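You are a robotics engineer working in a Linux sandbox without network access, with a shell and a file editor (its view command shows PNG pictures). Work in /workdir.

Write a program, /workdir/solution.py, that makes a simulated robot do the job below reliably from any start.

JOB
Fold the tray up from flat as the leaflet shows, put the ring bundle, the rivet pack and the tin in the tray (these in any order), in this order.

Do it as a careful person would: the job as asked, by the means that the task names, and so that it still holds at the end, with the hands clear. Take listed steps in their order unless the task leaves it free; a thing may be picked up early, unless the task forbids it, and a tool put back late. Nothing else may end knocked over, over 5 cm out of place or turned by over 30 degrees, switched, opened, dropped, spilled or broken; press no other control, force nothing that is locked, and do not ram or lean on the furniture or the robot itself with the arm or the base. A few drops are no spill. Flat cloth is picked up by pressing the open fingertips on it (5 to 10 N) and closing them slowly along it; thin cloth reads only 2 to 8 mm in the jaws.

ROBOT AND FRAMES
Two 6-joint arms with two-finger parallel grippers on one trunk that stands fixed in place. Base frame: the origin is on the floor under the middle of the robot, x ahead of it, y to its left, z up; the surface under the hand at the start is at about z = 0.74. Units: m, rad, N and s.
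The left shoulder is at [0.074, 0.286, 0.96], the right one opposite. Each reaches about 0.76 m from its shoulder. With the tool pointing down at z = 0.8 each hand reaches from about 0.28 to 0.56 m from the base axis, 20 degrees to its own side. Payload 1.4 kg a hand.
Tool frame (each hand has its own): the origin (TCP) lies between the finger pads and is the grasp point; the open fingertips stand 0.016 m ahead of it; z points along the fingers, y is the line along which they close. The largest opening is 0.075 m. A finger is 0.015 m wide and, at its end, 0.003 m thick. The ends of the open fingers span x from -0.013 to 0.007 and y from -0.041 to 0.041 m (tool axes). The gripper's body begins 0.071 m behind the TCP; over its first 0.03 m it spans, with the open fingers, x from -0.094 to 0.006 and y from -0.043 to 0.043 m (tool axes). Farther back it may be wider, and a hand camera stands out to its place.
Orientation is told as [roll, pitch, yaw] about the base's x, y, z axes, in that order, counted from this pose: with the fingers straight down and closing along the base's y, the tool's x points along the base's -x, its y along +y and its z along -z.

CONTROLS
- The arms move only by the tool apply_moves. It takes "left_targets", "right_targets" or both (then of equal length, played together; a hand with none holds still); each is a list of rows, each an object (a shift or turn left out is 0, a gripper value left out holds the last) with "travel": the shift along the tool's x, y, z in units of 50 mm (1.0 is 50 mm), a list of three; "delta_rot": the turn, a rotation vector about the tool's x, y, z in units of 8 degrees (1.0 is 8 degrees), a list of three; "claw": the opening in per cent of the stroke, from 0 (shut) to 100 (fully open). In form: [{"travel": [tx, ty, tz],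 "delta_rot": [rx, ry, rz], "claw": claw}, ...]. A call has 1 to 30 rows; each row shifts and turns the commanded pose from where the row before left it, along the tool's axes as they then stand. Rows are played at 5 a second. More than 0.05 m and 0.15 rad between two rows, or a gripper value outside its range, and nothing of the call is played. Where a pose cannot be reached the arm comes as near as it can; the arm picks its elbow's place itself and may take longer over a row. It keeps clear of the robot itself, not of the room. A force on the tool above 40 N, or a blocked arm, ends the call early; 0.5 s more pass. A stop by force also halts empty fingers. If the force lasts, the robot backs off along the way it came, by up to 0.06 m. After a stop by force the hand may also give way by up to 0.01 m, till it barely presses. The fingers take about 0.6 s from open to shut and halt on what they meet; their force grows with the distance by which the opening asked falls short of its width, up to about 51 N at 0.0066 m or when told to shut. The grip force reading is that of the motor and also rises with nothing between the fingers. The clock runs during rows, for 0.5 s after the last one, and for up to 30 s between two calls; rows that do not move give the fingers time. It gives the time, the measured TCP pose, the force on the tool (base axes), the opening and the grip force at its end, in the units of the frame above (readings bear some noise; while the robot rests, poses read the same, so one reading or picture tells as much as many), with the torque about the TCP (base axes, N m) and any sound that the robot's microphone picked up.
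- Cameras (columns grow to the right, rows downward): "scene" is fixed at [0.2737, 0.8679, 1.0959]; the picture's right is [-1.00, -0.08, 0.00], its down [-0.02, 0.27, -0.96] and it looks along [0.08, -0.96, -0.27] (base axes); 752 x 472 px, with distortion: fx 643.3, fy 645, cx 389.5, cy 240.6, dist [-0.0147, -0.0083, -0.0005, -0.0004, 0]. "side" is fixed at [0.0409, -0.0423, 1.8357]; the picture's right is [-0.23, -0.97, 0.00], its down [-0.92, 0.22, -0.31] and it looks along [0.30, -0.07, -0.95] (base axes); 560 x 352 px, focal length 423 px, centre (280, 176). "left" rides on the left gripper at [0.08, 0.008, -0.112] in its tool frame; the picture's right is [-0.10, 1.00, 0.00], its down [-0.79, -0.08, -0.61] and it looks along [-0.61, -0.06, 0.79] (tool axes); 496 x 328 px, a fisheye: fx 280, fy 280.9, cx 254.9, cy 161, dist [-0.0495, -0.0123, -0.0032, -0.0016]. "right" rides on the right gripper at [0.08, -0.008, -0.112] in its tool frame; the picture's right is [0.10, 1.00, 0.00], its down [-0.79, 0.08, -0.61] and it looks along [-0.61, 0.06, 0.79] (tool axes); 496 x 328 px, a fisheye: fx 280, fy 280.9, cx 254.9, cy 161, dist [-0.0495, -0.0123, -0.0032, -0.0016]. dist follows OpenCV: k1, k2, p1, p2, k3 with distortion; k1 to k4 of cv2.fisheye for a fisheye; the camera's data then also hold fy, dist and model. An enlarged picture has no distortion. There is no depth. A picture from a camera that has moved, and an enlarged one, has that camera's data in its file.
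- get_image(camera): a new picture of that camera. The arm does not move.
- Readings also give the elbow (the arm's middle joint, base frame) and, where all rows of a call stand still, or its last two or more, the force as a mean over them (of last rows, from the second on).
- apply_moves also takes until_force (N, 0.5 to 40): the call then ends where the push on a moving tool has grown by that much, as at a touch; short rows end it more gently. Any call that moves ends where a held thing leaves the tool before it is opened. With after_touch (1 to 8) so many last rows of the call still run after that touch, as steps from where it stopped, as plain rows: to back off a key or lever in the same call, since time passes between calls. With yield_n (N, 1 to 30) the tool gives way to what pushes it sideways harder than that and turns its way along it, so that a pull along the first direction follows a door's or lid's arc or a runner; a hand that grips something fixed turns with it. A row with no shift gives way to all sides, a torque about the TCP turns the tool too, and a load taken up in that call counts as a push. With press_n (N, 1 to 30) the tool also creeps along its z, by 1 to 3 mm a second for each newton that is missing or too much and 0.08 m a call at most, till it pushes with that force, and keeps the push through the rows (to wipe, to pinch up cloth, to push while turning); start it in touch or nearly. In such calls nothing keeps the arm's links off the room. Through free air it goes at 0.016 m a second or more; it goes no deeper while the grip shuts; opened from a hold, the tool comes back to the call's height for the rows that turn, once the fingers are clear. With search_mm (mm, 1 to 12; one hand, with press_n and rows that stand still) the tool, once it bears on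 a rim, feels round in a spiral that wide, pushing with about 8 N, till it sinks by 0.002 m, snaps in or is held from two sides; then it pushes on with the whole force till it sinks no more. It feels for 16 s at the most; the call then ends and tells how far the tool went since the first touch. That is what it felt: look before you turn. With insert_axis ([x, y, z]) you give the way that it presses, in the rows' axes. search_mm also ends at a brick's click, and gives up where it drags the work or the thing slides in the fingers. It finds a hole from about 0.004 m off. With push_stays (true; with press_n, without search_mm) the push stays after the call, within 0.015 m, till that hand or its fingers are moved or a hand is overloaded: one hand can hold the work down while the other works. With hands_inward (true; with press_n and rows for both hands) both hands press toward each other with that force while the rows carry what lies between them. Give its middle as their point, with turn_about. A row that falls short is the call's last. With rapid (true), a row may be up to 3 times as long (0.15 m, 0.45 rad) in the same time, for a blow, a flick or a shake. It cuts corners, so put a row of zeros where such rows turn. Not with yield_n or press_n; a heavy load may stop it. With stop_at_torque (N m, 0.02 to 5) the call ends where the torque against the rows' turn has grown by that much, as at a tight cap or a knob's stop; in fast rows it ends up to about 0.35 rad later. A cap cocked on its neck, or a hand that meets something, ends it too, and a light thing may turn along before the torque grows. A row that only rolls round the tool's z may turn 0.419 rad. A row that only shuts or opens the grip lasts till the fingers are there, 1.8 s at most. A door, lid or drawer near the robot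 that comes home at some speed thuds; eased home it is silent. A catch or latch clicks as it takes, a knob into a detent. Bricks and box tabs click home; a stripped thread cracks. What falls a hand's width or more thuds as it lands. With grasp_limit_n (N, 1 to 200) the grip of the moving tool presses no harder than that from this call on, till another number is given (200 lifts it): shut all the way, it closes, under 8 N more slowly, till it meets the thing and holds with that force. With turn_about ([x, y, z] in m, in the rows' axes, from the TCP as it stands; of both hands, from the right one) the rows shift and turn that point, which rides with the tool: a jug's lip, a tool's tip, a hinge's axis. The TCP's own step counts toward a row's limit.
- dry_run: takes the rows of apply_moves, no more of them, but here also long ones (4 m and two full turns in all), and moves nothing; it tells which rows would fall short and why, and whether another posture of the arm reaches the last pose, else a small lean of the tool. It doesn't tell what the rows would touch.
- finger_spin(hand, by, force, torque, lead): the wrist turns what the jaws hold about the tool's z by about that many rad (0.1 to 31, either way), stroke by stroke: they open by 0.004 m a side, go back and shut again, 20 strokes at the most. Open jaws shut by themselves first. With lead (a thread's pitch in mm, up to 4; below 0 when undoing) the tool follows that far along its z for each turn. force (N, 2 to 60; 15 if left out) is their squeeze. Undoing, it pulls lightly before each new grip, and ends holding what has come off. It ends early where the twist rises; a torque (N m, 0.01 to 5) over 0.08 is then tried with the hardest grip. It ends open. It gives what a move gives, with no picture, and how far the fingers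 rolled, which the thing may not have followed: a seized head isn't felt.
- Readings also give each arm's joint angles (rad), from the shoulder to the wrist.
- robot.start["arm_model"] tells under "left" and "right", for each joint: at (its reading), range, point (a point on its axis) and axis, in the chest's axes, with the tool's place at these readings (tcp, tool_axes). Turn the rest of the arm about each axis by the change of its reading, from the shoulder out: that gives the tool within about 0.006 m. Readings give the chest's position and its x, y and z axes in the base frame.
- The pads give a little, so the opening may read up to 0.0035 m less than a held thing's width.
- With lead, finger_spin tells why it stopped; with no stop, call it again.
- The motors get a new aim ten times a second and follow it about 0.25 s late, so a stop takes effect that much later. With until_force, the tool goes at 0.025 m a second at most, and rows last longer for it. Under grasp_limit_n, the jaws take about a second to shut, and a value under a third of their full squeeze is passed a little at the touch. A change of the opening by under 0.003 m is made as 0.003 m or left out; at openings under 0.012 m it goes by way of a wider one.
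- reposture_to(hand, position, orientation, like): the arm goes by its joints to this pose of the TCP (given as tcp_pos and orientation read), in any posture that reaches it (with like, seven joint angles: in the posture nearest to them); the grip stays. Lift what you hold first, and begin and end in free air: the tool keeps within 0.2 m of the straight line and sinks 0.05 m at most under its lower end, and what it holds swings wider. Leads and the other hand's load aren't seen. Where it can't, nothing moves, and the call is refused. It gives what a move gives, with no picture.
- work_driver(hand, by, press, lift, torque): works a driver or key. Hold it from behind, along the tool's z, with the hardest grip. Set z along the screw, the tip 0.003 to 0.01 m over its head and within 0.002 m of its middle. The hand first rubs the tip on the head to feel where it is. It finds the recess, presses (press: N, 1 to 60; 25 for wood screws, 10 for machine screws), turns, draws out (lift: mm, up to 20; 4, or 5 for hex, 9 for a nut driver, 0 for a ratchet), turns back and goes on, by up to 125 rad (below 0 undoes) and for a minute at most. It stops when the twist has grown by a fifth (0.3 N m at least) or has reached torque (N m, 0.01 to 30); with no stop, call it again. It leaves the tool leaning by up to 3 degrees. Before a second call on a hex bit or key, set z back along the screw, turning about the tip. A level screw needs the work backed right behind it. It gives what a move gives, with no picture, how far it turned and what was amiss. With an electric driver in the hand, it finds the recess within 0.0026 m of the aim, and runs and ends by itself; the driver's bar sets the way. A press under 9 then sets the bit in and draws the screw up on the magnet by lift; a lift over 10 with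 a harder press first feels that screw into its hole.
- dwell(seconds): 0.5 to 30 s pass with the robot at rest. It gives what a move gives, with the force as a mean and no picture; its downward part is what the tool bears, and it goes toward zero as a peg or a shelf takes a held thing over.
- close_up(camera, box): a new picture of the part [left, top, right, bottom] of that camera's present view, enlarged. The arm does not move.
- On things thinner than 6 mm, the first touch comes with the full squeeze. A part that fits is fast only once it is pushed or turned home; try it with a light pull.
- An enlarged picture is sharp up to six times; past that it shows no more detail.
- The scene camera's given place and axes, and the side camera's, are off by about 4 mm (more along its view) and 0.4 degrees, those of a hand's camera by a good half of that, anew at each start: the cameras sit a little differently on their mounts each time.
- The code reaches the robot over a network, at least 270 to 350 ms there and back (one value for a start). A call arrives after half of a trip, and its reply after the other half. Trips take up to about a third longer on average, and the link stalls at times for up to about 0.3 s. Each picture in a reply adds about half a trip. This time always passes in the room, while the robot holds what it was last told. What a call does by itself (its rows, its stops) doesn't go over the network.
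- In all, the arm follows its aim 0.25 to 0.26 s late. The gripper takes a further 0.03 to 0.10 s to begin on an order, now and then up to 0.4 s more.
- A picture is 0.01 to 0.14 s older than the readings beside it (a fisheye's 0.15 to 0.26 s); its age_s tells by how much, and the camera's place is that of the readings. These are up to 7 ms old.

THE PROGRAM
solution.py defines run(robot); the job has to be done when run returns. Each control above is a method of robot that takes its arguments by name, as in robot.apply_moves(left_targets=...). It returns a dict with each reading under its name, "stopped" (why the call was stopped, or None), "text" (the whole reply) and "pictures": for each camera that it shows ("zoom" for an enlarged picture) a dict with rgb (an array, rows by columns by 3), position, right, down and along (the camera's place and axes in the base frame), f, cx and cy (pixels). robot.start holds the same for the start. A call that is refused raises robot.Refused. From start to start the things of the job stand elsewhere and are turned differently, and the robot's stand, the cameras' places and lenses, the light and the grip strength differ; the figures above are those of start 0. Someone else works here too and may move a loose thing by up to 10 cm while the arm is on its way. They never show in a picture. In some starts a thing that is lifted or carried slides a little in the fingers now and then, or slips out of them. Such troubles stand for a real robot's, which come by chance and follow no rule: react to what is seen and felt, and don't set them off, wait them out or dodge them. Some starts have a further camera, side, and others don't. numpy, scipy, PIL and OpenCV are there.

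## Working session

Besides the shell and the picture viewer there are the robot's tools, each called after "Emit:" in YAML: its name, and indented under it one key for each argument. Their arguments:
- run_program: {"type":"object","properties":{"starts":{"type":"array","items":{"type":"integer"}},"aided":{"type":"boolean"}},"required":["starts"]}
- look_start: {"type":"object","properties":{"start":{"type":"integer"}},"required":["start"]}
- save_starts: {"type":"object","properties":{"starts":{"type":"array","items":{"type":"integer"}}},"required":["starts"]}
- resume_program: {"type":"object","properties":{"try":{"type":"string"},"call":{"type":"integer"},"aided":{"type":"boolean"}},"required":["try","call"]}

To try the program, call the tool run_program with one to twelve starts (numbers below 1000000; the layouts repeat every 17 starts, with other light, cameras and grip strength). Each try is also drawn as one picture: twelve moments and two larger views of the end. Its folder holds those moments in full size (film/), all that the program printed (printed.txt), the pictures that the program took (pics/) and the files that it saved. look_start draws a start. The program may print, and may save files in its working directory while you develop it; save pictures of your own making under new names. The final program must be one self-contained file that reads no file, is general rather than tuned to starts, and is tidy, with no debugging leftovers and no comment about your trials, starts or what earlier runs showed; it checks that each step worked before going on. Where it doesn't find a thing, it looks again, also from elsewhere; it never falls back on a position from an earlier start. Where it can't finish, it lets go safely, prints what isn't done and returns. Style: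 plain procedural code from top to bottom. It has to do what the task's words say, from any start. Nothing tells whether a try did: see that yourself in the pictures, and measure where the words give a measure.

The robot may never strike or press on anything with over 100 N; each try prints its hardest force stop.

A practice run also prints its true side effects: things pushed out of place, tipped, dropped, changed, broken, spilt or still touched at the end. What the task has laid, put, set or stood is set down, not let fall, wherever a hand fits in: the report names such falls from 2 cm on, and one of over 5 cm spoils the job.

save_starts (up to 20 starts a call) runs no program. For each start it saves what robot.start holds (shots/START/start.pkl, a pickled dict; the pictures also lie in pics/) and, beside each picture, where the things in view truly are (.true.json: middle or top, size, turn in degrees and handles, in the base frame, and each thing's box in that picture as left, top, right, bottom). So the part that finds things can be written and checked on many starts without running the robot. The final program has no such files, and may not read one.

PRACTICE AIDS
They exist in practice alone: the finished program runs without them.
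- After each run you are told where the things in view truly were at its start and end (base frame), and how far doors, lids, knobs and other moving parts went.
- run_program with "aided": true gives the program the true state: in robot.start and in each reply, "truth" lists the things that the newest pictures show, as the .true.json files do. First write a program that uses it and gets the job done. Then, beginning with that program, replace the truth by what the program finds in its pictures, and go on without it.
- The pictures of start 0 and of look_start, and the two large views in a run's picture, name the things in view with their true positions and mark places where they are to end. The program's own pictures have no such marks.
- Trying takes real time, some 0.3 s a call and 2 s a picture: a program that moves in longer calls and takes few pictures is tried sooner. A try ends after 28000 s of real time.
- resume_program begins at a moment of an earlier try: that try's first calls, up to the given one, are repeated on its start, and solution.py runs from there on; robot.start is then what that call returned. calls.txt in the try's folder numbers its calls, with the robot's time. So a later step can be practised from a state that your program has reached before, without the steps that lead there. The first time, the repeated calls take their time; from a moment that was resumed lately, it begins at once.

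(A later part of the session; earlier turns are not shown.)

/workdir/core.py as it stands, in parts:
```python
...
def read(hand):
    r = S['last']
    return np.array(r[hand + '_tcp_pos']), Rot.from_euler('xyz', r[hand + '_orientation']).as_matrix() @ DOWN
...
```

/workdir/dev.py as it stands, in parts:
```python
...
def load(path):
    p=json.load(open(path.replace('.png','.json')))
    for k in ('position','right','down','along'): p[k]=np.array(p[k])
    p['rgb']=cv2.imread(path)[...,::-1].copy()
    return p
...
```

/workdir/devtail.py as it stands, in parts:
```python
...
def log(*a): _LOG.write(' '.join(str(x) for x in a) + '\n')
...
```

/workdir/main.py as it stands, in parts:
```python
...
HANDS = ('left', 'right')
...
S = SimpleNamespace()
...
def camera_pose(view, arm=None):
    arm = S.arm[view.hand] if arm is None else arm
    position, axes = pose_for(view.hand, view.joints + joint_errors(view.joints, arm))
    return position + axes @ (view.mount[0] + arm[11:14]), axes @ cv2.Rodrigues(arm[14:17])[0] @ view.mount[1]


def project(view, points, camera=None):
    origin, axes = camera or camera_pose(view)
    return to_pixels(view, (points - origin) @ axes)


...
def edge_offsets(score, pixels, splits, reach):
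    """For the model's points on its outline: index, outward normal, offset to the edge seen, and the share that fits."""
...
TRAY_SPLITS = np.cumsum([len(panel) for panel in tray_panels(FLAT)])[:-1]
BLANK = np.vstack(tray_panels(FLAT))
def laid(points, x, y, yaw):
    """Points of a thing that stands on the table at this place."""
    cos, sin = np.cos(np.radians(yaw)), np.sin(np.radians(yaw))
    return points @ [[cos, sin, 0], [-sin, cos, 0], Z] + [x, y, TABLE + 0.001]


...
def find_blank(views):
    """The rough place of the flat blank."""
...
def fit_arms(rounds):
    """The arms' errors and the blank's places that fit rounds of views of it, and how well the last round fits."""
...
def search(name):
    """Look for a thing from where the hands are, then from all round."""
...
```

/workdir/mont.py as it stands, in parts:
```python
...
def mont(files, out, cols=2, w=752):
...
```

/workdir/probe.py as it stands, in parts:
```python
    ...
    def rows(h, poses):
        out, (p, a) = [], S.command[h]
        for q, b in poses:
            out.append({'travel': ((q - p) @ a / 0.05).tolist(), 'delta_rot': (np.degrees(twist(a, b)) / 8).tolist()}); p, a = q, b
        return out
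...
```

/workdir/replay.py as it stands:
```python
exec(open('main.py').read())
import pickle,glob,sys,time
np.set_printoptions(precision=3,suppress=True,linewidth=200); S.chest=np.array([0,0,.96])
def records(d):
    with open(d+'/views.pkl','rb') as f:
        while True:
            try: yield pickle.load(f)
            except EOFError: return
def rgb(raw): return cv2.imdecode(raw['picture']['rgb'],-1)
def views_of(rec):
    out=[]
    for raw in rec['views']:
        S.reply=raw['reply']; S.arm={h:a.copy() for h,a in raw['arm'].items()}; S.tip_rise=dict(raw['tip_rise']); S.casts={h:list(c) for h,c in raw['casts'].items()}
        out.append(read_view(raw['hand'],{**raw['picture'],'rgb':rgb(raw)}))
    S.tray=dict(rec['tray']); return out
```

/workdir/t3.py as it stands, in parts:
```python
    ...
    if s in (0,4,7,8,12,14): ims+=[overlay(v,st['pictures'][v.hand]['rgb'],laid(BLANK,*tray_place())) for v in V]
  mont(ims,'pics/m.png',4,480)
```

```bash
cd /workdir; grep -B24 -A24 'NOT YET roll_end' runs/055_start11/log.txt | cut -c1-250
```

```text
 457 #206 lift_end:1257    l[4 211 94] F[1 -0 -0] w0 e5 Wn=86 EnL=89 EnR=65 EfL=90 EfR=91 TL=62 IL=4 @395 -14 1.0  
 458 #207 lift_end:1258    r[-67 -69 13] F[-1 0 3] w1 e5 | l[7 202 15] F[-1 0 2] w0 e7 Wn=89 EnL=89 EnR=65 EfL=90 EfR=91 TL=62 IL=4 OR=4 @395 -14 1.0  
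 460 #208 lift_end:1259    l[5 144 9] F[2 2 -2] w0 e7 Wn=89 EnL=89 EnR=65 EfL=90 EfR=91 TL=62 IL=4 OR=4 @395 -16 1.0  
 461 #209 lift_end:1260    r[-69 -69 10] F[-3 -5 12] w1 e25 Wn=92 EnL=89 EnR=65 EfL=90 EfR=91 OL=14 TL=62 IL=4 @394 -16 1.0  
 464 #210 lift_end:1261    l[3 102 38] F[1 2 -2] w0 e6 Wn=89 EnL=89 EnR=65 EfL=90 EfR=91 OL=85 TL=62 IL=4 @395 -16 1.0  
 466 #211 lift_end:1263    l[4 189 33] F[2 -0 -1] w0 e6 Wn=89 EnL=89 EnR=65 EfL=90 EfR=91 OL=41 TL=62 IL=4 @395 -16 1.0  
 468 #212 roll_end:1279    l[5 176 49] F[-2 -1 1] w45 e6 Wn=89 EnL=89 EnR=65 EfL=90 EfR=91 OL=41 TL=62 IL=4 @395 -16 1.0  
 471 #213 roll_end:1280    l[2 88 57] F[3 2 0] w46 e4 Wn=89 Wf=82 EnL=90 EnR=65 EfL=90 EfR=91 OL=88 TL=63 IL=4 @395 -16 1.0  
 475 #214 roll_end:1283    l[2 81 51] F[0 0 -1] w43 e4 Wn=89 Wf=83 EnL=90 EnR=65 EfL=94 EfR=91 OL=90 TL=77 IL=6 @395 -16 1.0  
 479 #215 roll_end:1283    l[4 78 46] F[-6 3 2] w40 e8 Wn=89 Wf=85 EnL=90 EnR=65 EfL=93 EfR=91 OL=90 TL=93 IL=11 @395 -16 1.0  
 481 #216 roll_end:1283    l[5 82 35] F[4 -2 3] w30 e12 Wn=89 Wf=86 EnL=90 EnR=65 EfL=91 EfR=91 OL=90 TL=105 IL=26 @395 -16 1.0  
 483 #217 roll_end:1283    l[5 87 26] F[-2 2 4] w21 e13 Wn=89 Wf=86 EnL=90 EnR=65 EfL=90 EfR=91 OL=90 TL=104 IL=49 @395 -16 1.0  
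 485 #218 roll_end:1287    l[6 94 25] F[3 -2 5] w6 e14 Wn=88 Wf=84 EnL=90 EnR=65 EfL=90 EfR=91 OL=90 TL=72 IL=108 @395 -16 0.0  
 487 #219 roll_end:1288    l[7 94 20] F[0 0 2] w7 e9 Wn=89 Wf=84 EnL=90 EnR=65 EfL=90 EfR=91 OL=90 TL=74 IL=104 @395 -16 0.0  
 489 #220 roll_end:1287    l[7 95 20] F[-1 0 3] w6 e9 Wn=89 Wf=84 EnL=90 EnR=65 EfL=90 EfR=91 OL=90 TL=74 IL=106 @395 -16 0.0  
 490 #221 roll_end:1288    l[7 94 20] F[-0 0 2] w8 e9 Wn=89 Wf=84 EnL=90 EnR=65 EfL=90 EfR=91 OL=90 TL=74 IL=103 @396 -16 1.0  
 492 #222 roll_end:1287    l[7 95 20] F[-1 1 3] w6 e9 Wn=89 Wf=84 EnL=90 EnR=65 EfL=90 EfR=91 OL=90 TL=73 IL=107 @396 -16 1.0  
 494 #223 roll_end:1288    l[7 95 17] F[1 -0 1] w6 e6 Wn=89 Wf=84 EnL=90 EnR=65 EfL=90 EfR=91 OL=90 TL=83 IL=98 @396 -15 1.0  
 496 #224 roll_end:1287    l[6 95 17] F[-0 -0 1] w6 e6 Wn=89 Wf=84 EnL=90 EnR=65 EfL=90 EfR=91 OL=90 TL=83 IL=97 @396 -15 1.0  
 498 #225 roll_end:1288    l[6 95 17] F[1 -0 -0] w9 e6 Wn=89 Wf=84 EnL=90 EnR=65 EfL=90 EfR=91 OL=90 TL=84 IL=95 @396 -15 1.0  
 499 #226 roll_end:1291    l[4 99 17] F[-0 -0 -1] w40 e5 Wn=89 Wf=84 EnL=90 EnR=65 EfL=90 EfR=91 OL=90 TL=84 IL=95 @396 -15 1.0  
 501 #227 roll_end:1292    l[1 100 92] F[-1 0 -3] w40 e2 Wn=89 EnL=90 EnR=65 EfL=90 EfR=91 OL=90 TL=84 IL=95 @396 -15 1.0  
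 507 #228 park:281         l[0 198 143] F[1 -1 -0] w0 e3 Wn=89 Wf=84 EnL=90 EnR=65 EfR=91 OL=90 TL=85 IL=94 @396 -15 1.0  
  LOOK roll_end:1295 q 1.00 393 -7 1.7 Wn=87 Wf=83 EnL=89 EnR=62 EfL=89 EfR=89 OL=84 TL=60 IL=60  TRUE 396 -15 1.0 Wn=89 Wf=84 EnL=90 EnR=65 EfR=91 OL=90 TL=85 IL=94
!! NOT YET roll_end
== roll_end ('left',)  clock 507 call 229
 508 #230 roll_end:1274    r[-69 -67 10] F[-1 -2 11] w1 e26 Wn=89 Wf=84 EnL=90 EnR=65 EfR=91 OL=90 TL=85 IL=94 @396 -15 1.0  
 514 #231 roll_end:1275    l[2 188 114] F[-1 -0 1] w45 e5 Wn=89 EnL=90 EnR=65 EfL=90 EfR=91 OL=90 TL=85 IL=94 @396 -15 1.0  
 515 #232 roll_end:1275    l[3 188 108] F[-1 -1 0] w45 e1 Wn=89 EnL=90 EnR=65 EfL=90 EfR=91 OL=90 TL=85 IL=94 @396 -15 1.0  
 517 #233 roll_end:1279    l[4 179 44] F[0 0 1] w45 e3 Wn=89 EnL=90 EnR=65 EfL=90 EfR=91 OL=90 TL=85 IL=94 @396 -15 1.0  
 520 #234 roll_end:1280    l[3 87 53] F[2 2 -1] w45 e6 Wn=89 Wf=85 EnL=91 EnR=65 EfL=91 EfR=91 OL=90 TL=85 IL=94 @396 -15 1.0  
 524 #235 roll_end:1283    l[2 82 43] F[-0 1 -1] w42 e6 Wn=89 Wf=85 EnL=90 EnR=65 EfL=90 EfR=91 OL=90 TL=86 IL=93 @396 -15 1.0  
 528 #236 roll_end:1283    l[3 78 38] F[-2 2 0] w42 e4 Wn=89 Wf=85 EnL=90 EnR=65 EfL=90 EfR=91 OL=90 TL=86 IL=93 @396 -15 1.0  
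 530 #237 roll_end:1283    l[5 83 24] F[-1 0 0] w30 e5 Wn=89 Wf=85 EnL=90 EnR=65 EfL=90 EfR=91 OL=90 TL=86 IL=93 @396 -15 1.0  
 532 #238 roll_end:1283    l[4 87 16] F[-0 1 1] w22 e6 Wn=89 Wf=85 EnL=90 EnR=65 EfL=90 EfR=91 OL=90 TL=86 IL=93 @396 -15 1.0  
 534 #239 roll_end:1287    l[5 96 16] F[3 -1 2] w6 e5 Wn=89 Wf=85 EnL=90 EnR=65 EfL=90 EfR=91 OL=90 TL=88 IL=93 @396 -15 1.0 HEARD click, click 
 536 #240 roll_end:1288    l[4 96 14] F[-1 0 0] w7 e4 Wn=89 Wf=87 EnL=90 EnR=65 EfL=90 EfR=91 OL=90 TL=87 IL=93 @396 -15 1.0  
 538 #241 roll_end:1291    l[4 99 13] F[-0 0 0] w40 e2 Wn=89 Wf=87 EnL=90 EnR=65 EfL=90 EfR=91 OL=90 TL=87 IL=93 @396 -15 1.0  
 539 #242 roll_end:1292    l[3 99 87] F[-1 1 -1] w40 e3 Wn=89 EnL=90 EnR=65 EfL=90 EfR=91 OL=90 TL=87 IL=93 @396 -15 1.0  
 545 #243 park:281         l[-1 198 137] F[1 -1 -1] w0 e3 Wn=89 Wf=87 EnL=90 EnR=65 EfR=91 OL=90 TL=87 IL=93 @396 -15 1.0  
  LOOK roll_end:1295 q 1.00 393 -7 1.5 Wn=88 Wf=85 EnL=89 EnR=62 EfL=89 EfR=89 OL=90 TL=90 IL=90  TRUE 396 -15 1.0 Wn=89 Wf=87 EnL=90 EnR=65 EfR=91 OL=90 TL=87 IL=93
== crease_top ('right',)  clock 545 call 244
 547 #245 let_go:1172      r[-72 -65 7] F[-0 -1 -1] w50 e4 Wn=89 Wf=87 EnL=90 EnR=65 EfR=91 OL=90 TL=87 IL=93 @398 -14 1.0  
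 549 #246 let_go:1173      r[-68 -63 86] F[-0 0 -2] w50 e3 Wn=89 EnL=90 EnR=65 EfL=90 EfR=91 OL=90 TL=87 IL=93 @398 -14 1.0  
 551 #247 park:281         r[-13 -181 141] F[-0 -0 0] w0 e2 Wn=89 EnL=90 EnR=65 EfL=90 EfR=91 OL=90 TL=87 IL=93 @398 -14 1.0  
 553 #248 hold:1186        l[-66 69 87] F[1 -1 -1] w55 e2 Wn=89 EnL=90 EnR=65 EfL=90 EfR=91 OL=90 TL=87 IL=93 @398 -14 1.0  
 555 #249 hold:1187        l[-66 69 9] F[1 0 0] w55 e2 Wn=89 Wf=87 EnL=90 EnR=65 EfL=90 EfR=91 OL=90 TL=87 IL=93 @398 -14 1.0  
 557 #250 hold:1188        l[-67 69 8] F[0 -1 0] w1 e1 Wn=89 Wf=87 EnL=90 EnR=65 EfL=90 EfR=91 OL=90 TL=87 IL=93 @395 -14 1.0  
 558 #251 hold:1193        l[-66 70 8] F[-0 -1 5] w1 e12 Wn=89 Wf=87 EnL=90 EnR=65 EfL=90 EfR=91 OL=90 TL=87 IL=93 @395 -14 1.0  
```

```bash
cd /workdir; cat > an1.py <<'E'
import re,glob,sys
for d in sorted(glob.glob('runs/%s_start*'%sys.argv[1]),key=lambda s:int(s.split('start')[1])):
    L=open(d+'/log.txt').read().split('\n')
    i=0
    while i<len(L):
        if L[i].startswith('== roll_end'):
            end='L' if 'left' in L[i] else 'R'
            j=i+1; rows=[]
            while j<len(L) and not L[j].startswith('=='):
                if 'roll_end:' in L[j] and 'LOOK' not in L[j]: rows.append(L[j])
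                j+=1
            out=[]
            lines=[int(re.search(r'roll_end:(\d+)',r)[1]) for r in rows]
            for r,ln in zip(rows,lines):
                m=re.search(r'[lr]\[(\S+) (\S+) (\S+)\] F\[(.*?)\] w(\d+)',r)
                w=int(m[5])
                if w>23: continue
                g=lambda k:(re.search(k+end+r'=(-?\d+)',r) or [0,'0'])[1]
                out.append('y%s z%s w%d T%s%s'%(m[2].lstrip('-'),m[3],w,g('T'),' CLICK' if 'HEARD' in r else ''))
            wf=re.search(r'Wf=(\d+)',rows[0])
            print(d[9:],end,'Wf',wf and wf[1],' | '.join(out))
            i=j
        else: i+=1
E
python3 an1.py 055
```

```text
start0 L Wf None y89 z23 w21 T104 | y97 z23 w6 T76 | y96 z15 w8 T87 | y96 z15 w6 T88 CLICK | y96 z15 w7 T88
start0 R Wf None y88 z20 w22 T104 | y96 z20 w6 T74 | y95 z17 w8 T74 | y96 z17 w6 T73 | y96 z13 w9 T88 | y96 z12 w6 T89 CLICK | y96 z12 w7 T89
start2 L Wf None y88 z21 w22 T104 | y96 z21 w6 T72 | y95 z11 w8 T88 | y96 z11 w6 T89 CLICK | y95 z11 w7 T89
start2 R Wf None y88 z22 w21 T104 | y95 z22 w6 T79 | y95 z23 w8 T88 CLICK
start3 L Wf None y88 z26 w21 T104 | y96 z26 w6 T74 | y95 z24 w8 T73 | y95 z21 w6 T74 | y95 z20 w8 T74 | y95 z20 w6 T73 | y96 z18 w6 T78 | y96 z18 w6 T78 | y96 z17 w9 T87
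start3 R Wf None y87 z20 w22 T99 | y94 z18 w6 T82 | y93 z16 w9 T89 CLICK
start4 L Wf None y86 z22 w22 T104 | y94 z22 w6 T72 | y95 z14 w7 T88 CLICK
start4 R Wf None y89 z23 w21 T104 | y96 z18 w6 T79 | y96 z14 w8 T89 CLICK
start5 L Wf None y88 z19 w22 T103 | y97 z18 w6 T77 | y97 z19 w7 T84 | y97 z19 w6 T86 | y97 z19 w7 T86 | y97 z19 w6 T88 | y96 z19 w7 T88 | y97 z19 w6 T89 CLICK | y97 z18 w9 T89
start5 R Wf None y88 z20 w20 T104 | y95 z20 w6 T75 | y95 z16 w8 T88 CLICK
start7 L Wf None y88 z22 w21 T104 | y96 z22 w6 T74 | y96 z12 w8 T73 | y96 z12 w6 T76 | y96 z12 w7 T86 | y96 z12 w6 T88 CLICK | y96 z11 w7 T88
start7 R Wf None y87 z24 w21 T104 | y94 z23 w6 T74 | y94 z19 w7 T74 | y95 z19 w6 T78 | y95 z20 w7 T88 CLICK
start8 L Wf None y89 z23 w21 T104 | y96 z23 w6 T75 | y96 z19 w8 T74 | y96 z18 w6 T75 | y96 z13 w9 T74 | y96 z12 w5 T75 | y96 z12 w6 T75 | y96 z12 w6 T75 | y96 z12 w9 T74
start8 L Wf 86 y69 z11 w1 T74 | y88 z15 w22 T74 | y97 z15 w5 T72 | y96 z12 w8 T74 | y97 z12 w5 T76 | y96 z10 w8 T74 | y97 z10 w5 T76 | y97 z10 w6 T89 CLICK
start8 R Wf None y89 z20 w21 T104 | y96 z20 w6 T74 | y95 z16 w8 T88 CLICK
start9 L Wf None y86 z18 w21 T104 | y94 z19 w6 T76 | y94 z12 w8 T89 CLICK
start9 R Wf None y88 z23 w21 T104 | y95 z23 w6 T73 | y95 z14 w8 T88 CLICK
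start11 L Wf None y87 z26 w21 T104 | y94 z25 w6 T72 | y94 z20 w7 T74 | y95 z20 w6 T74 | y94 z20 w8 T74 | y95 z20 w6 T73 | y95 z17 w6 T83 | y95 z17 w6 T83 | y95 z17 w9 T84
start11 L Wf 84 y67 z10 w1 T85 | y87 z16 w22 T86 | y96 z16 w6 T88 CLICK | y96 z14 w7 T87
start11 R Wf None y88 z22 w21 T104 | y96 z21 w6 T77 | y96 z21 w8 T88 CLICK
start12 L Wf None y87 z21 w21 T104 | y95 z21 w5 T76 | y95 z21 w7 T88 CLICK
start12 R Wf None y88 z24 w20 T104 | y94 z24 w6 T73 | y94 z15 w7 T88 CLICK
start13 L Wf None y88 z18 w20 T104 | y96 z17 w6 T75 | y96 z15 w8 T88 CLICK
start13 R Wf None y90 z23 w20 T104 | y97 z23 w6 T77 | y97 z20 w7 T88 CLICK
start15 L Wf None y88 z20 w22 T104 | y96 z20 w6 T76 | y96 z20 w8 T74 | y96 z20 w6 T76 | y96 z20 w7 T88 | y96 z20 w6 T89 CLICK | y96 z20 w7 T89
start15 R Wf None y87 z23 w22 T104 | y95 z22 w6 T75 | y95 z13 w8 T74 | y95 z13 w6 T75 | y95 z13 w7 T74 | y95 z13 w6 T76 | y95 z13 w6 T87 | y95 z13 w6 T87 | y95 z13 w10 T88
```

```bash
cd /workdir; cat > t6.py <<'E'
exec(open('replay.py').read())
import glob
for d in sorted(glob.glob('runs/055_start*'))+sorted(glob.glob('runs/053_start*')):
  for k,rec in enumerate(records(d)):
    if rec['kind']!='cal' or len(rec['views'])!=10: break
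    views=views_of(rec); S.rounds=[]
    out=[]
    for guides in (views, views[::2], views[1::2]):
        p=find_blank(guides)
        arms,places,q=fit_arms([(views,p)])
        out.append('%s -> %s q%.2f'%(p,places[0],q))
        if q>0.5: break
    print(d,k,rec['tplace'],*out,flush=True)
E
python3 t6.py
```

```text
runs/055_start0 0 [ 0.313 -0.029  2.   ] [ 0.31 -0.04  0.  ] -> [ 0.315 -0.034  1.554] q0.83
runs/055_start11 0 [ 0.363  0.011 11.   ] [ 0.37  0.   15.  ] -> [ 0.36   0.017 12.143] q0.87
runs/055_start12 0 [  0.388   0.101 -70.   ] [  0.38   0.12 -70.  ] -> [  0.378   0.1   -70.212] q0.88
runs/055_start13 0 [ 0.44   0.003 -1.   ] [0.41 0.   5.  ] -> [ 0.459  0.007 -0.649] q0.93
runs/055_start15 0 [ 0.317 -0.12  28.   ] [ 0.32 -0.12 25.  ] -> [ 0.315 -0.122 29.17 ] q0.83
runs/055_start2 0 [  0.419   0.021 -32.   ] [  0.41   0.02 -35.  ] -> [  0.42    0.021 -31.234] q0.84
runs/055_start3 0 [  0.405  -0.076 -23.   ] [  0.42  -0.08 -25.  ] -> [  0.39   -0.07  -21.273] q0.86
runs/055_start4 0 [ 0.308 -0.041 48.   ] [ 0.31 -0.04 50.  ] -> [ 0.295 -0.041 48.325] q0.88
runs/055_start5 0 [  0.311   0.003 -27.   ] [  0.3   0.  -30. ] -> [  0.319   0.004 -27.079] q0.84
runs/055_start7 0 [  0.434   0.055 -24.   ] [  0.45   0.06 -25.  ] -> [  0.425   0.06  -23.438] q0.07 [  0.45   0.04 -25.  ] -> [  0.425   0.06  -23.449] q0.07 [  0.45   0.07 -25.  ] -> [  0.425   0.06  -23.434] q0.07
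runs/055_start7 1 [  0.434   0.055 -24.   ] [  0.45   0.06 -25.  ] -> [  0.422   0.059 -22.906] q0.91
runs/055_start8 0 [ 0.48  -0.013 20.   ] [ 0.5  -0.02 20.  ] -> [ 0.468 -0.007 20.43 ] q0.90
runs/055_start9 0 [  0.387   0.049 -24.   ] [  0.39   0.04 -30.  ] -> [  0.381   0.037 -27.051] q0.86
runs/053_start0 0 [ 0.313 -0.029  2.   ] [ 0.31 -0.04  0.  ] -> [ 0.315 -0.034  1.564] q0.83
runs/053_start1 0 [ 0.395  0.091 28.   ] [ 0.41  0.1  30.  ] -> [ 0.396  0.083 26.807] q0.84
runs/053_start10 0 [ 0.42   0.131 27.   ] [ 0.42  0.15 30.  ] -> [ 0.422  0.119 24.949] q0.82
runs/053_start12 0 [  0.388   0.101 -70.   ] [  0.38   0.12 -70.  ] -> [  0.378   0.1   -70.224] q0.86
runs/053_start13 0 [ 0.44   0.003 -1.   ] [0.41 0.   5.  ] -> [ 0.459  0.007 -0.56 ] q0.90
runs/053_start14 0 [  0.437   0.049 -12.   ] [  0.43   0.05 -15.  ] -> [  0.441   0.055 -10.314] q0.89
runs/053_start15 0 [ 0.317 -0.12  28.   ] [ 0.32 -0.12 25.  ] -> [ 0.315 -0.122 29.113] q0.82
runs/053_start16 0 [ 0.442  0.181 -2.   ] [0.44 0.21 0.  ] -> [ 0.431  0.191 -1.152] q0.82
runs/053_start4 0 [ 0.308 -0.041 48.   ] [ 0.31 -0.03 50.  ] -> [ 0.295 -0.041 48.356] q0.84
runs/053_start6 0 [  0.487   0.17  -37.   ] [  0.49   0.16 -35.  ] -> [  0.476   0.185 -35.379] q0.89
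runs/053_start8 0 [ 0.48  -0.013 20.   ] [ 0.5  -0.02 20.  ] -> [ 0.467 -0.007 20.481] q0.91
runs/053_start9 0 [  0.387   0.049 -24.   ] [  0.39   0.04 -30.  ] -> [  0.381   0.036 -27.15 ] q0.85
```

```bash
cd /workdir; cat > t7.py <<'E'
exec(open('replay.py').read())
rec=next(records('runs/055_start7'))
views=views_of(rec); S.rounds=[]
p=find_blank(views); arms,places,q=fit_arms([(views,p)])
tiles=[]
for raw,v in zip(rec['views'],views):
    im=rgb(raw).copy()
    px=project(v,laid(BLANK,*places[0]),camera_pose(v,arms[v.hand]))
    f=edge_offsets(v.card,px,TRAY_SPLITS,3)[3]
    print(v.hand,len(f),f.mean() if len(f) else None, raw['picture'].get('age_s'), np.percentile(rgb(raw),85))
    for x,y in px:
        if abs(x)<2000 and abs(y)<2000: cv2.circle(im,(int(x),int(y)),1,(255,0,0),-1)
    c=np.repeat(((v.card+1)*127).astype(np.uint8)[...,None],3,2)
    tiles.append(np.hstack([im,c]))
m=np.vstack([np.hstack(tiles[i:i+2]) for i in range(0,10,2)])
cv2.imwrite('pics/m.png',cv2.resize(m,None,fx=.75,fy=.75,interpolation=cv2.INTER_AREA)[...,::-1])
E
python3 t7.py
```

```text
left 100 0.99 0.194 255.0
right 106 0.9339622641509434 0.165 212.0
left 30 0.06666666666666667 0.201 255.0
right 128 1.0 0.192 188.0
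left 83 0.9518072289156626 0.186 255.0
right 68 0.9705882352941176 0.187 198.0
left 37 0.24324324324324326 0.203 255.0
right 27 1.0 0.171 181.0
left 110 0.9727272727272728 0.2 255.0
right 121 0.859504132231405 0.191 181.0
```

View /workdir/pics/m.png

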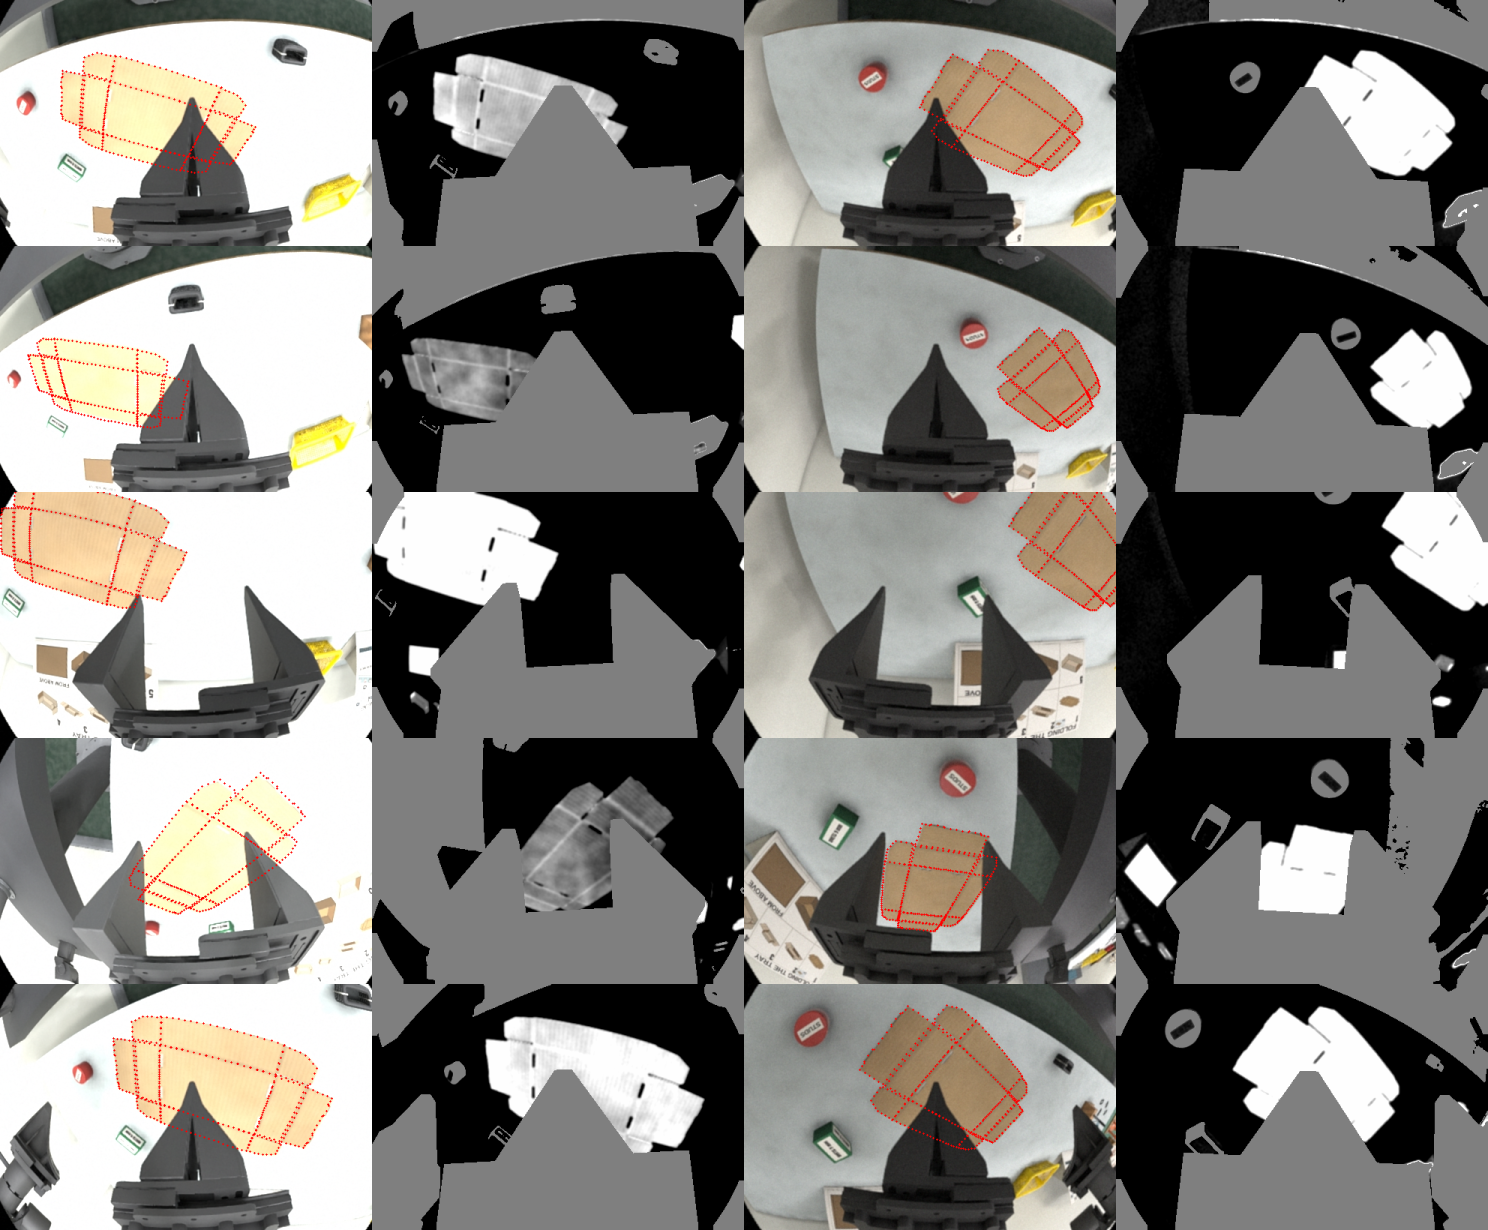

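```bash
cd /workdir; cat > t8.py <<'E'
exec(open('replay.py').read())
import glob
for d in sorted(glob.glob('runs/055_start*'))+['runs/053_start%d'%k for k in (1,6,10,14,16)]:
  seen={}; 
  for rec in records(d):
    for raw in rec['views']:
        if (raw['n'],raw['hand']) in seen: continue
        seen[raw['n'],raw['hand']]=np.percentile(rgb(raw),85)
  for h in HANDS:
    v=[int(x) for (n,hh),x in sorted(seen.items()) if hh==h]
    print(d[5:],h[0],len(v),'min',min(v),'med',int(np.median(v)),'sat',sum(x>=254 for x in v), v if max(v)>=254 else '')
E
python3 t8.py; head -40 runs/055_start7/calls.txt | cut -c1-150
```

```text
055_start0 l 29 min 158 med 181 sat 0 
055_start0 r 31 min 162 med 173 sat 0 
055_start11 l 28 min 166 med 191 sat 0 
055_start11 r 35 min 176 med 194 sat 0 
055_start12 l 29 min 161 med 178 sat 0 
055_start12 r 37 min 158 med 184 sat 0 
055_start13 l 29 min 176 med 208 sat 0 
055_start13 r 34 min 176 med 196 sat 0 
055_start15 l 31 min 169 med 185 sat 0 
055_start15 r 38 min 172 med 194 sat 0 
055_start2 l 30 min 178 med 192 sat 0 
055_start2 r 32 min 179 med 202 sat 0 
055_start3 l 30 min 184 med 203 sat 0 
055_start3 r 32 min 160 med 179 sat 0 
055_start4 l 31 min 163 med 175 sat 0 
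055_start4 r 38 min 132 med 152 sat 0 
055_start5 l 28 min 169 med 197 sat 0 
055_start5 r 32 min 154 med 171 sat 0 
055_start7 l 33 min 255 med 255 sat 33 [255, 255, 255, 255, 255, 255, 255, 255, 255, 255, 255, 255, 255, 255, 255, 255, 255, 255, 255, 255, 255, 255, 255, 255, 255, 255, 255, 255, 255, 255, 255, 255, 255]
055_start7 r 40 min 170 med 192 sat 0 
055_start8 l 32 min 194 med 219 sat 0 
055_start8 r 32 min 176 med 190 sat 0 
055_start9 l 29 min 158 med 172 sat 0 
055_start9 r 34 min 144 med 160 sat 0 
053_start1 l 26 min 182 med 205 sat 0 
053_start1 r 30 min 173 med 197 sat 0 
053_start6 l 15 min 185 med 209 sat 0 
053_start6 r 19 min 171 med 193 sat 0 
053_start10 l 23 min 193 med 209 sat 0 
053_start10 r 25 min 174 med 197 sat 0 
053_start14 l 14 min 158 med 168 sat 0 
053_start14 r 16 min 160 med 171 sat 0 
053_start16 l 16 min 190 med 203 sat 0 
053_start16 r 18 min 191 med 204 sat 0 
1 1.7 s apply_moves
2 2.1 s get_image
3 2.6 s get_image
4 3.2 s get_image
5 3.8 s get_image
6 6.6 s apply_moves
7 6.9 s get_image
8 7.5 s get_image
9 8.0 s get_image
10 8.6 s get_image
11 10.9 s apply_moves
12 11.3 s get_image
13 11.8 s get_image
14 12.4 s get_image
15 12.9 s get_image
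16 17.1 s apply_moves
17 17.4 s get_image
18 17.9 s get_image
19 18.5 s get_image
20 19.1 s get_image
21 22.4 s apply_moves
22 22.8 s get_image
23 23.3 s get_image
24 23.9 s get_image
25 24.4 s get_image
26 30.9 s apply_moves
27 31.2 s get_image
28 31.8 s get_image
29 32.3 s get_image
30 32.9 s get_image
31 35.6 s apply_moves
32 35.9 s get_image
33 36.5 s get_image
34 37.0 s get_image
35 37.5 s get_image
36 39.8 s apply_moves
37 40.2 s get_image
38 40.7 s get_image
39 41.2 s get_image
40 41.8 s get_image
```

```bash
cd /workdir; ls shots | sort -n | tr '\n' ' '; cat t3.py | head -50; cat mont.py
```

```text
0 1 2 3 4 5 6 7 8 9 10 11 12 13 14 15 16 import pickle,json,time,sys
exec(open('src/a_motion.py').read()+open('src/b_vision.py').read())
from mont import mont
np.set_printoptions(precision=3,suppress=True,linewidth=200)
def init(r):
    S.reply=r; S.chest=np.array([0,0,.96]); S.arm={h:np.zeros(17) for h in HANDS}; S.tip_rise=dict.fromkeys(HANDS,0); S.casts={h:[] for h in HANDS}; S.rounds=[]; S.tray=dict(FLAT,x=0,y=0,yaw=0)
def overlay(v,rgb,pts=None):
    im=rgb[...,::-1].copy(); im[~v.seen]=im[~v.seen]//2+np.array([100,0,0],np.uint8); im[v.seen&(v.card==0)]//=2
    if pts is not None:
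        for p in np.split(project(v,pts),TRAY_SPLITS): cv2.polylines(im,[np.round(p*8).astype(np.int32)],True,(0,0,255),1,cv2.LINE_AA,3)
    return im
if __name__=='__main__':
  ims=[]
  for s in range(17):
    st=pickle.load(open(f'shots/{s}/start.pkl','rb')); init(st)
    T={t['name']:t for c in ('scene','left','right') for t in json.load(open(f'shots/{s}/pics/000_{c}.true.json'))['things']}
    t0=time.time(); V=[read_view(h,st['pictures'][h]) for h in HANDS]; t1=time.time()
    tr=np.r_[T['tray']['centre'][:2],T['tray']['yaw']%180-90]
    try: calibrate(V); e=(tray_place()-tr)*[1000,1000,1]
    except Snag as x: e=x
    t2=time.time(); o=''
    for n in SHAPES:
        b=spot(n,V)
        o+=' | %s '%n[:3]+('none' if b is None else '%4.0f %4.0f %4.0f m%.2f s%d'%(*(b.place[:2]-T[n]['centre'][:2])*1000,(b.place[2]-T[n]['yaw']+90)%180-90,b.merit,SHAPES[n].index(b.shape)))
    print(s,np.round(e,1) if not isinstance(e,Snag) else e,o,'%.2f %.2f %.2f'%(t1-t0,t2-t1,time.time()-t2))
    if s in (0,4,7,8,12,14): ims+=[overlay(v,st['pictures'][v.hand]['rgb'],laid(BLANK,*tray_place())) for v in V]
  mont(ims,'pics/m.png',4,480)
import sys, cv2, numpy as np
def mont(files, out, cols=2, w=752):
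    ims=[]
    for f in files:
        im=cv2.imread(f) if isinstance(f,str) else f
        h=int(round(w*472/752)); s=min(w/im.shape[1],h/im.shape[0])
        im=cv2.resize(im,None,fx=s,fy=s,interpolation=cv2.INTER_AREA if s<1 else cv2.INTER_CUBIC)
        c=np.zeros((h,w,3),np.uint8); c[:im.shape[0],:im.shape[1]]=im[:h,:w]
        if isinstance(f,str): cv2.putText(c,f.split('/')[-1][:-4],(4,14),0,0.45,(0,255,255),1)
        ims.append(c)
    while len(ims)%cols: ims.append(np.zeros_like(ims[0]))
    cv2.imwrite(out,np.vstack([np.hstack(ims[i:i+cols]) for i in range(0,len(ims),cols)]))
if __name__=='__main__':
    mont(sys.argv[4:],sys.argv[1],int(sys.argv[2]),int(sys.argv[3]))
```

Emit:
save_starts:
  starts: [200,201,202,203,204,205,206,207,208,209,210,211,212,213,214,215,216,217,218,219]

```text
shots/200: start.pkl, pics/000_scene.true.json, pics/000_right.true.json, pics/000_left.true.json, pics/000_side.true.json
shots/201: start.pkl, pics/000_scene.true.json, pics/000_right.true.json, pics/000_left.true.json, pics/000_side.true.json
shots/202: start.pkl, pics/000_scene.true.json, pics/000_right.true.json, pics/000_left.true.json, pics/000_side.true.json
shots/203: start.pkl, pics/000_scene.true.json, pics/000_right.true.json, pics/000_left.true.json, pics/000_side.true.json
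shots/204: start.pkl, pics/000_scene.true.json, pics/000_right.true.json, pics/000_left.true.json, pics/000_side.true.json
shots/205: start.pkl, pics/000_scene.true.json, pics/000_right.true.json, pics/000_left.true.json, pics/000_side.true.json
shots/206: start.pkl, pics/000_scene.true.json, pics/000_right.true.json, pics/000_left.true.json, pics/000_side.true.json
shots/207: start.pkl, pics/000_scene.true.json, pics/000_right.true.json, pics/000_left.true.json, pics/000_side.true.json
shots/208: start.pkl, pics/000_scene.true.json, pics/000_right.true.json, pics/000_left.true.json, pics/000_side.true.json
shots/209: start.pkl, pics/000_scene.true.json, pics/000_right.true.json, pics/000_left.true.json, pics/000_side.true.json
shots/210: start.pkl, pics/000_scene.true.json, pics/000_right.true.json, pics/000_left.true.json, pics/000_side.true.json
shots/211: start.pkl, pics/000_scene.true.json, pics/000_right.true.json, pics/000_left.true.json, pics/000_side.true.json
shots/212: start.pkl, pics/000_scene.true.json, pics/000_right.true.json, pics/000_left.true.json, pics/000_side.true.json
shots/213: start.pkl, pics/000_scene.true.json, pics/000_right.true.json, pics/000_left.true.json, pics/000_side.true.json
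shots/214: start.pkl, pics/000_scene.true.json, pics/000_right.true.json, pics/000_left.true.json, pics/000_side.true.json
shots/215: start.pkl, pics/000_scene.true.json, pics/000_right.true.json, pics/000_left.true.json, pics/000_side.true.json
shots/216: start.pkl, pics/000_scene.true.json, pics/000_right.true.json, pics/000_left.true.json, pics/000_side.true.json
shots/217: start.pkl, pics/000_scene.true.json, pics/000_right.true.json, pics/000_left.true.json, pics/000_side.true.json
shots/218: start.pkl, pics/000_scene.true.json, pics/000_right.true.json, pics/000_left.true.json, pics/000_side.true.json
shots/219: start.pkl, pics/000_scene.true.json, pics/000_right.true.json, pics/000_left.true.json, pics/000_side.true.json
```

Emit:
save_starts:
  starts: [220,221,222,223,224,225,226,227,228,229,230,231,232,233,234,235,236,237,238,239]

```text
shots/220: start.pkl, pics/000_scene.true.json, pics/000_right.true.json, pics/000_left.true.json, pics/000_side.true.json
shots/221: start.pkl, pics/000_scene.true.json, pics/000_right.true.json, pics/000_left.true.json, pics/000_side.true.json
shots/222: start.pkl, pics/000_scene.true.json, pics/000_right.true.json, pics/000_left.true.json, pics/000_side.true.json
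shots/223: start.pkl, pics/000_scene.true.json, pics/000_right.true.json, pics/000_left.true.json, pics/000_side.true.json
shots/224: start.pkl, pics/000_scene.true.json, pics/000_right.true.json, pics/000_left.true.json, pics/000_side.true.json
shots/225: start.pkl, pics/000_scene.true.json, pics/000_right.true.json, pics/000_left.true.json, pics/000_side.true.json
shots/226: start.pkl, pics/000_scene.true.json, pics/000_right.true.json, pics/000_left.true.json, pics/000_side.true.json
shots/227: start.pkl, pics/000_scene.true.json, pics/000_right.true.json, pics/000_left.true.json, pics/000_side.true.json
shots/228: start.pkl, pics/000_scene.true.json, pics/000_right.true.json, pics/000_left.true.json, pics/000_side.true.json
shots/229: start.pkl, pics/000_scene.true.json, pics/000_right.true.json, pics/000_left.true.json, pics/000_side.true.json
shots/230: start.pkl, pics/000_scene.true.json, pics/000_right.true.json, pics/000_left.true.json, pics/000_side.true.json
shots/231: start.pkl, pics/000_scene.true.json, pics/000_right.true.json, pics/000_left.true.json, pics/000_side.true.json
shots/232: start.pkl, pics/000_scene.true.json, pics/000_right.true.json, pics/000_left.true.json, pics/000_side.true.json
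shots/233: start.pkl, pics/000_scene.true.json, pics/000_right.true.json, pics/000_left.true.json, pics/000_side.true.json
shots/234: start.pkl, pics/000_scene.true.json, pics/000_right.true.json, pics/000_left.true.json, pics/000_side.true.json
shots/235: start.pkl, pics/000_scene.true.json, pics/000_right.true.json, pics/000_left.true.json, pics/000_side.true.json
shots/236: start.pkl, pics/000_scene.true.json, pics/000_right.true.json, pics/000_left.true.json, pics/000_side.true.json
shots/237: start.pkl, pics/000_scene.true.json, pics/000_right.true.json, pics/000_left.true.json, pics/000_side.true.json
shots/238: start.pkl, pics/000_scene.true.json, pics/000_right.true.json, pics/000_left.true.json, pics/000_side.true.json
shots/239: start.pkl, pics/000_scene.true.json, pics/000_right.true.json, pics/000_left.true.json, pics/000_side.true.json
```

Emit:
save_starts:
  starts: [240,241,242,243,244,245,246,247,248,249,250,251,252,253,254,255,256,257,258,259]

```text
shots/240: start.pkl, pics/000_scene.true.json, pics/000_right.true.json, pics/000_left.true.json, pics/000_side.true.json
shots/241: start.pkl, pics/000_scene.true.json, pics/000_right.true.json, pics/000_left.true.json, pics/000_side.true.json
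shots/242: start.pkl, pics/000_scene.true.json, pics/000_right.true.json, pics/000_left.true.json, pics/000_side.true.json
shots/243: start.pkl, pics/000_scene.true.json, pics/000_right.true.json, pics/000_left.true.json, pics/000_side.true.json
shots/244: start.pkl, pics/000_scene.true.json, pics/000_right.true.json, pics/000_left.true.json, pics/000_side.true.json
shots/245: start.pkl, pics/000_scene.true.json, pics/000_right.true.json, pics/000_left.true.json, pics/000_side.true.json
shots/246: start.pkl, pics/000_scene.true.json, pics/000_right.true.json, pics/000_left.true.json, pics/000_side.true.json
shots/247: start.pkl, pics/000_scene.true.json, pics/000_right.true.json, pics/000_left.true.json, pics/000_side.true.json
shots/248: start.pkl, pics/000_scene.true.json, pics/000_right.true.json, pics/000_left.true.json, pics/000_side.true.json
shots/249: start.pkl, pics/000_scene.true.json, pics/000_right.true.json, pics/000_left.true.json, pics/000_side.true.json
shots/250: start.pkl, pics/000_scene.true.json, pics/000_right.true.json, pics/000_left.true.json, pics/000_side.true.json
shots/251: start.pkl, pics/000_scene.true.json, pics/000_right.true.json, pics/000_left.true.json, pics/000_side.true.json
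shots/252: start.pkl, pics/000_scene.true.json, pics/000_right.true.json, pics/000_left.true.json, pics/000_side.true.json
shots/253: start.pkl, pics/000_scene.true.json, pics/000_right.true.json, pics/000_left.true.json, pics/000_side.true.json
shots/254: start.pkl, pics/000_scene.true.json, pics/000_right.true.json, pics/000_left.true.json, pics/000_side.true.json
shots/255: start.pkl, pics/000_scene.true.json, pics/000_right.true.json, pics/000_left.true.json, pics/000_side.true.json
shots/256: start.pkl, pics/000_scene.true.json, pics/000_right.true.json, pics/000_left.true.json, pics/000_side.true.json
shots/257: start.pkl, pics/000_scene.true.json, pics/000_right.true.json, pics/000_left.true.json, pics/000_side.true.json
shots/258: start.pkl, pics/000_scene.true.json, pics/000_right.true.json, pics/000_left.true.json, pics/000_side.true.json
shots/259: start.pkl, pics/000_scene.true.json, pics/000_right.true.json, pics/000_left.true.json, pics/000_side.true.json
```

```bash
cd /workdir
cat > t9.py <<'E'
import pickle,glob,numpy as np,cv2
from mont import mont
rows=[];ims=[]
for s in list(range(17))+list(range(200,260)):
    st=pickle.load(open(f'shots/{s}/start.pkl','rb'))
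    o=[]
    for h in('left','right'):
        im=st['pictures'][h]['rgb']; g=im.mean(2)
        p=np.percentile(im,85); b=im[g>0.8*np.percentile(g,90)].astype(float).mean(0)
        lap=np.abs(cv2.Laplacian(cv2.GaussianBlur(g,(0,0),1),cv2.CV_64F)); sharp=np.percentile(lap,99.5)/p*100
        noise=np.median(np.abs(g-cv2.GaussianBlur(g,(0,0),1.5))[g>0.8*np.percentile(g,90)])/p*100
        rows.append((s,h,p,np.log(b[0]/b[1]),np.log(b[2]/b[1]),sharp,noise))
R=np.array([r[2:] for r in rows])
print(np.percentile(R,[0,2,10,50,90,98,100],axis=0).round(3))
pick=[]
for c in range(5):
    o=np.argsort(R[:,c])
    for i in list(o[:2])+list(o[-(6 if c==0 else 2):]):
        if i not in pick: pick.append(i)
for i in pick:
    s,h=rows[i][:2]; print(s,h,R[i].round(3))
    im=pickle.load(open(f'shots/{s}/start.pkl','rb'))['pictures'][h]['rgb'][...,::-1].copy(); cv2.putText(im,f'{s} {h}',(5,20),0,.7,(0,0,255),2); ims.append(im)
mont(ims,'pics/m.png',5,340)
E
python3 t9.py
```

```text
[[ 1.4700e+02 -1.4100e-01 -1.4100e-01  8.6540e+00  1.5500e-01]
 [ 1.6200e+02 -7.2000e-02 -9.0000e-02  9.0930e+00  2.3100e-01]
 [ 1.6960e+02 -5.1000e-02 -6.7000e-02  9.9090e+00  2.7700e-01]
 [ 1.9400e+02 -1.3000e-02 -3.1000e-02  1.3335e+01  4.3500e-01]
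 [ 2.1870e+02  2.1000e-02  9.0000e-03  1.6036e+01  7.1800e-01]
 [ 2.3088e+02  3.6000e-02  4.2000e-02  1.7976e+01  8.7800e-01]
 [ 2.5500e+02  8.0000e-02  6.0000e-02  1.8948e+01  9.8400e-01]]
4 right [ 1.4700e+02 -3.8000e-02 -1.7000e-02  1.2085e+01  5.8300e-01]
230 left [ 1.5500e+02 -5.3000e-02  9.0000e-03  1.3443e+01  3.8100e-01]
218 left [ 2.28e+02 -3.60e-02 -1.20e-02  1.36e+01  2.22e-01]
13 left [ 2.290e+02 -6.600e-02  4.600e-02  9.527e+00  2.780e-01]
258 right [ 2.310e+02 -2.200e-02 -2.400e-02  9.527e+00  3.750e-01]
200 left [ 2.5000e+02 -2.5000e-02 -6.0000e-03  1.4307e+01  4.1300e-01]
228 left [ 2.5500e+02 -1.5000e-02 -1.5000e-02  1.5396e+01  4.3300e-01]
7 left [ 2.5500e+02  1.2000e-02 -6.2000e-02  1.3388e+01  1.5500e-01]
241 right [ 1.7800e+02 -1.4100e-01  6.0000e-02  1.2785e+01  4.5300e-01]
232 left [ 1.8500e+02 -1.1300e-01 -1.6000e-02  1.2865e+01  4.1600e-01]
240 right [ 1.7700e+02  5.6000e-02 -3.4000e-02  1.2064e+01  5.2400e-01]
235 left [ 2.0000e+02  8.0000e-02 -9.0000e-02  1.1725e+01  6.9300e-01]
214 right [ 1.6900e+02  9.0000e-03 -1.4100e-01  1.0743e+01  3.7800e-01]
14 right [ 1.760e+02  2.300e-02 -1.160e-01  1.499e+01  7.120e-01]
3 left [ 1.9600e+02 -6.8000e-02  5.0000e-02  1.2876e+01  3.0100e-01]
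221 left [ 1.810e+02 -5.100e-02 -5.000e-02  8.654e+00  5.750e-01]
212 left [ 1.920e+02  1.300e-02 -6.700e-02  8.928e+00  6.230e-01]
210 right [ 1.8600e+02 -7.4000e-02  6.0000e-03  1.8497e+01  3.0100e-01]
251 right [ 1.8300e+02 -1.0000e-03 -5.2000e-02  1.8948e+01  5.8400e-01]
5 right [ 1.7700e+02 -1.7000e-02 -3.0000e-03  1.4783e+01  9.3100e-01]
212 right [ 1.7200e+02  1.0000e-03 -8.0000e-02  1.7066e+01  9.8400e-01]
```

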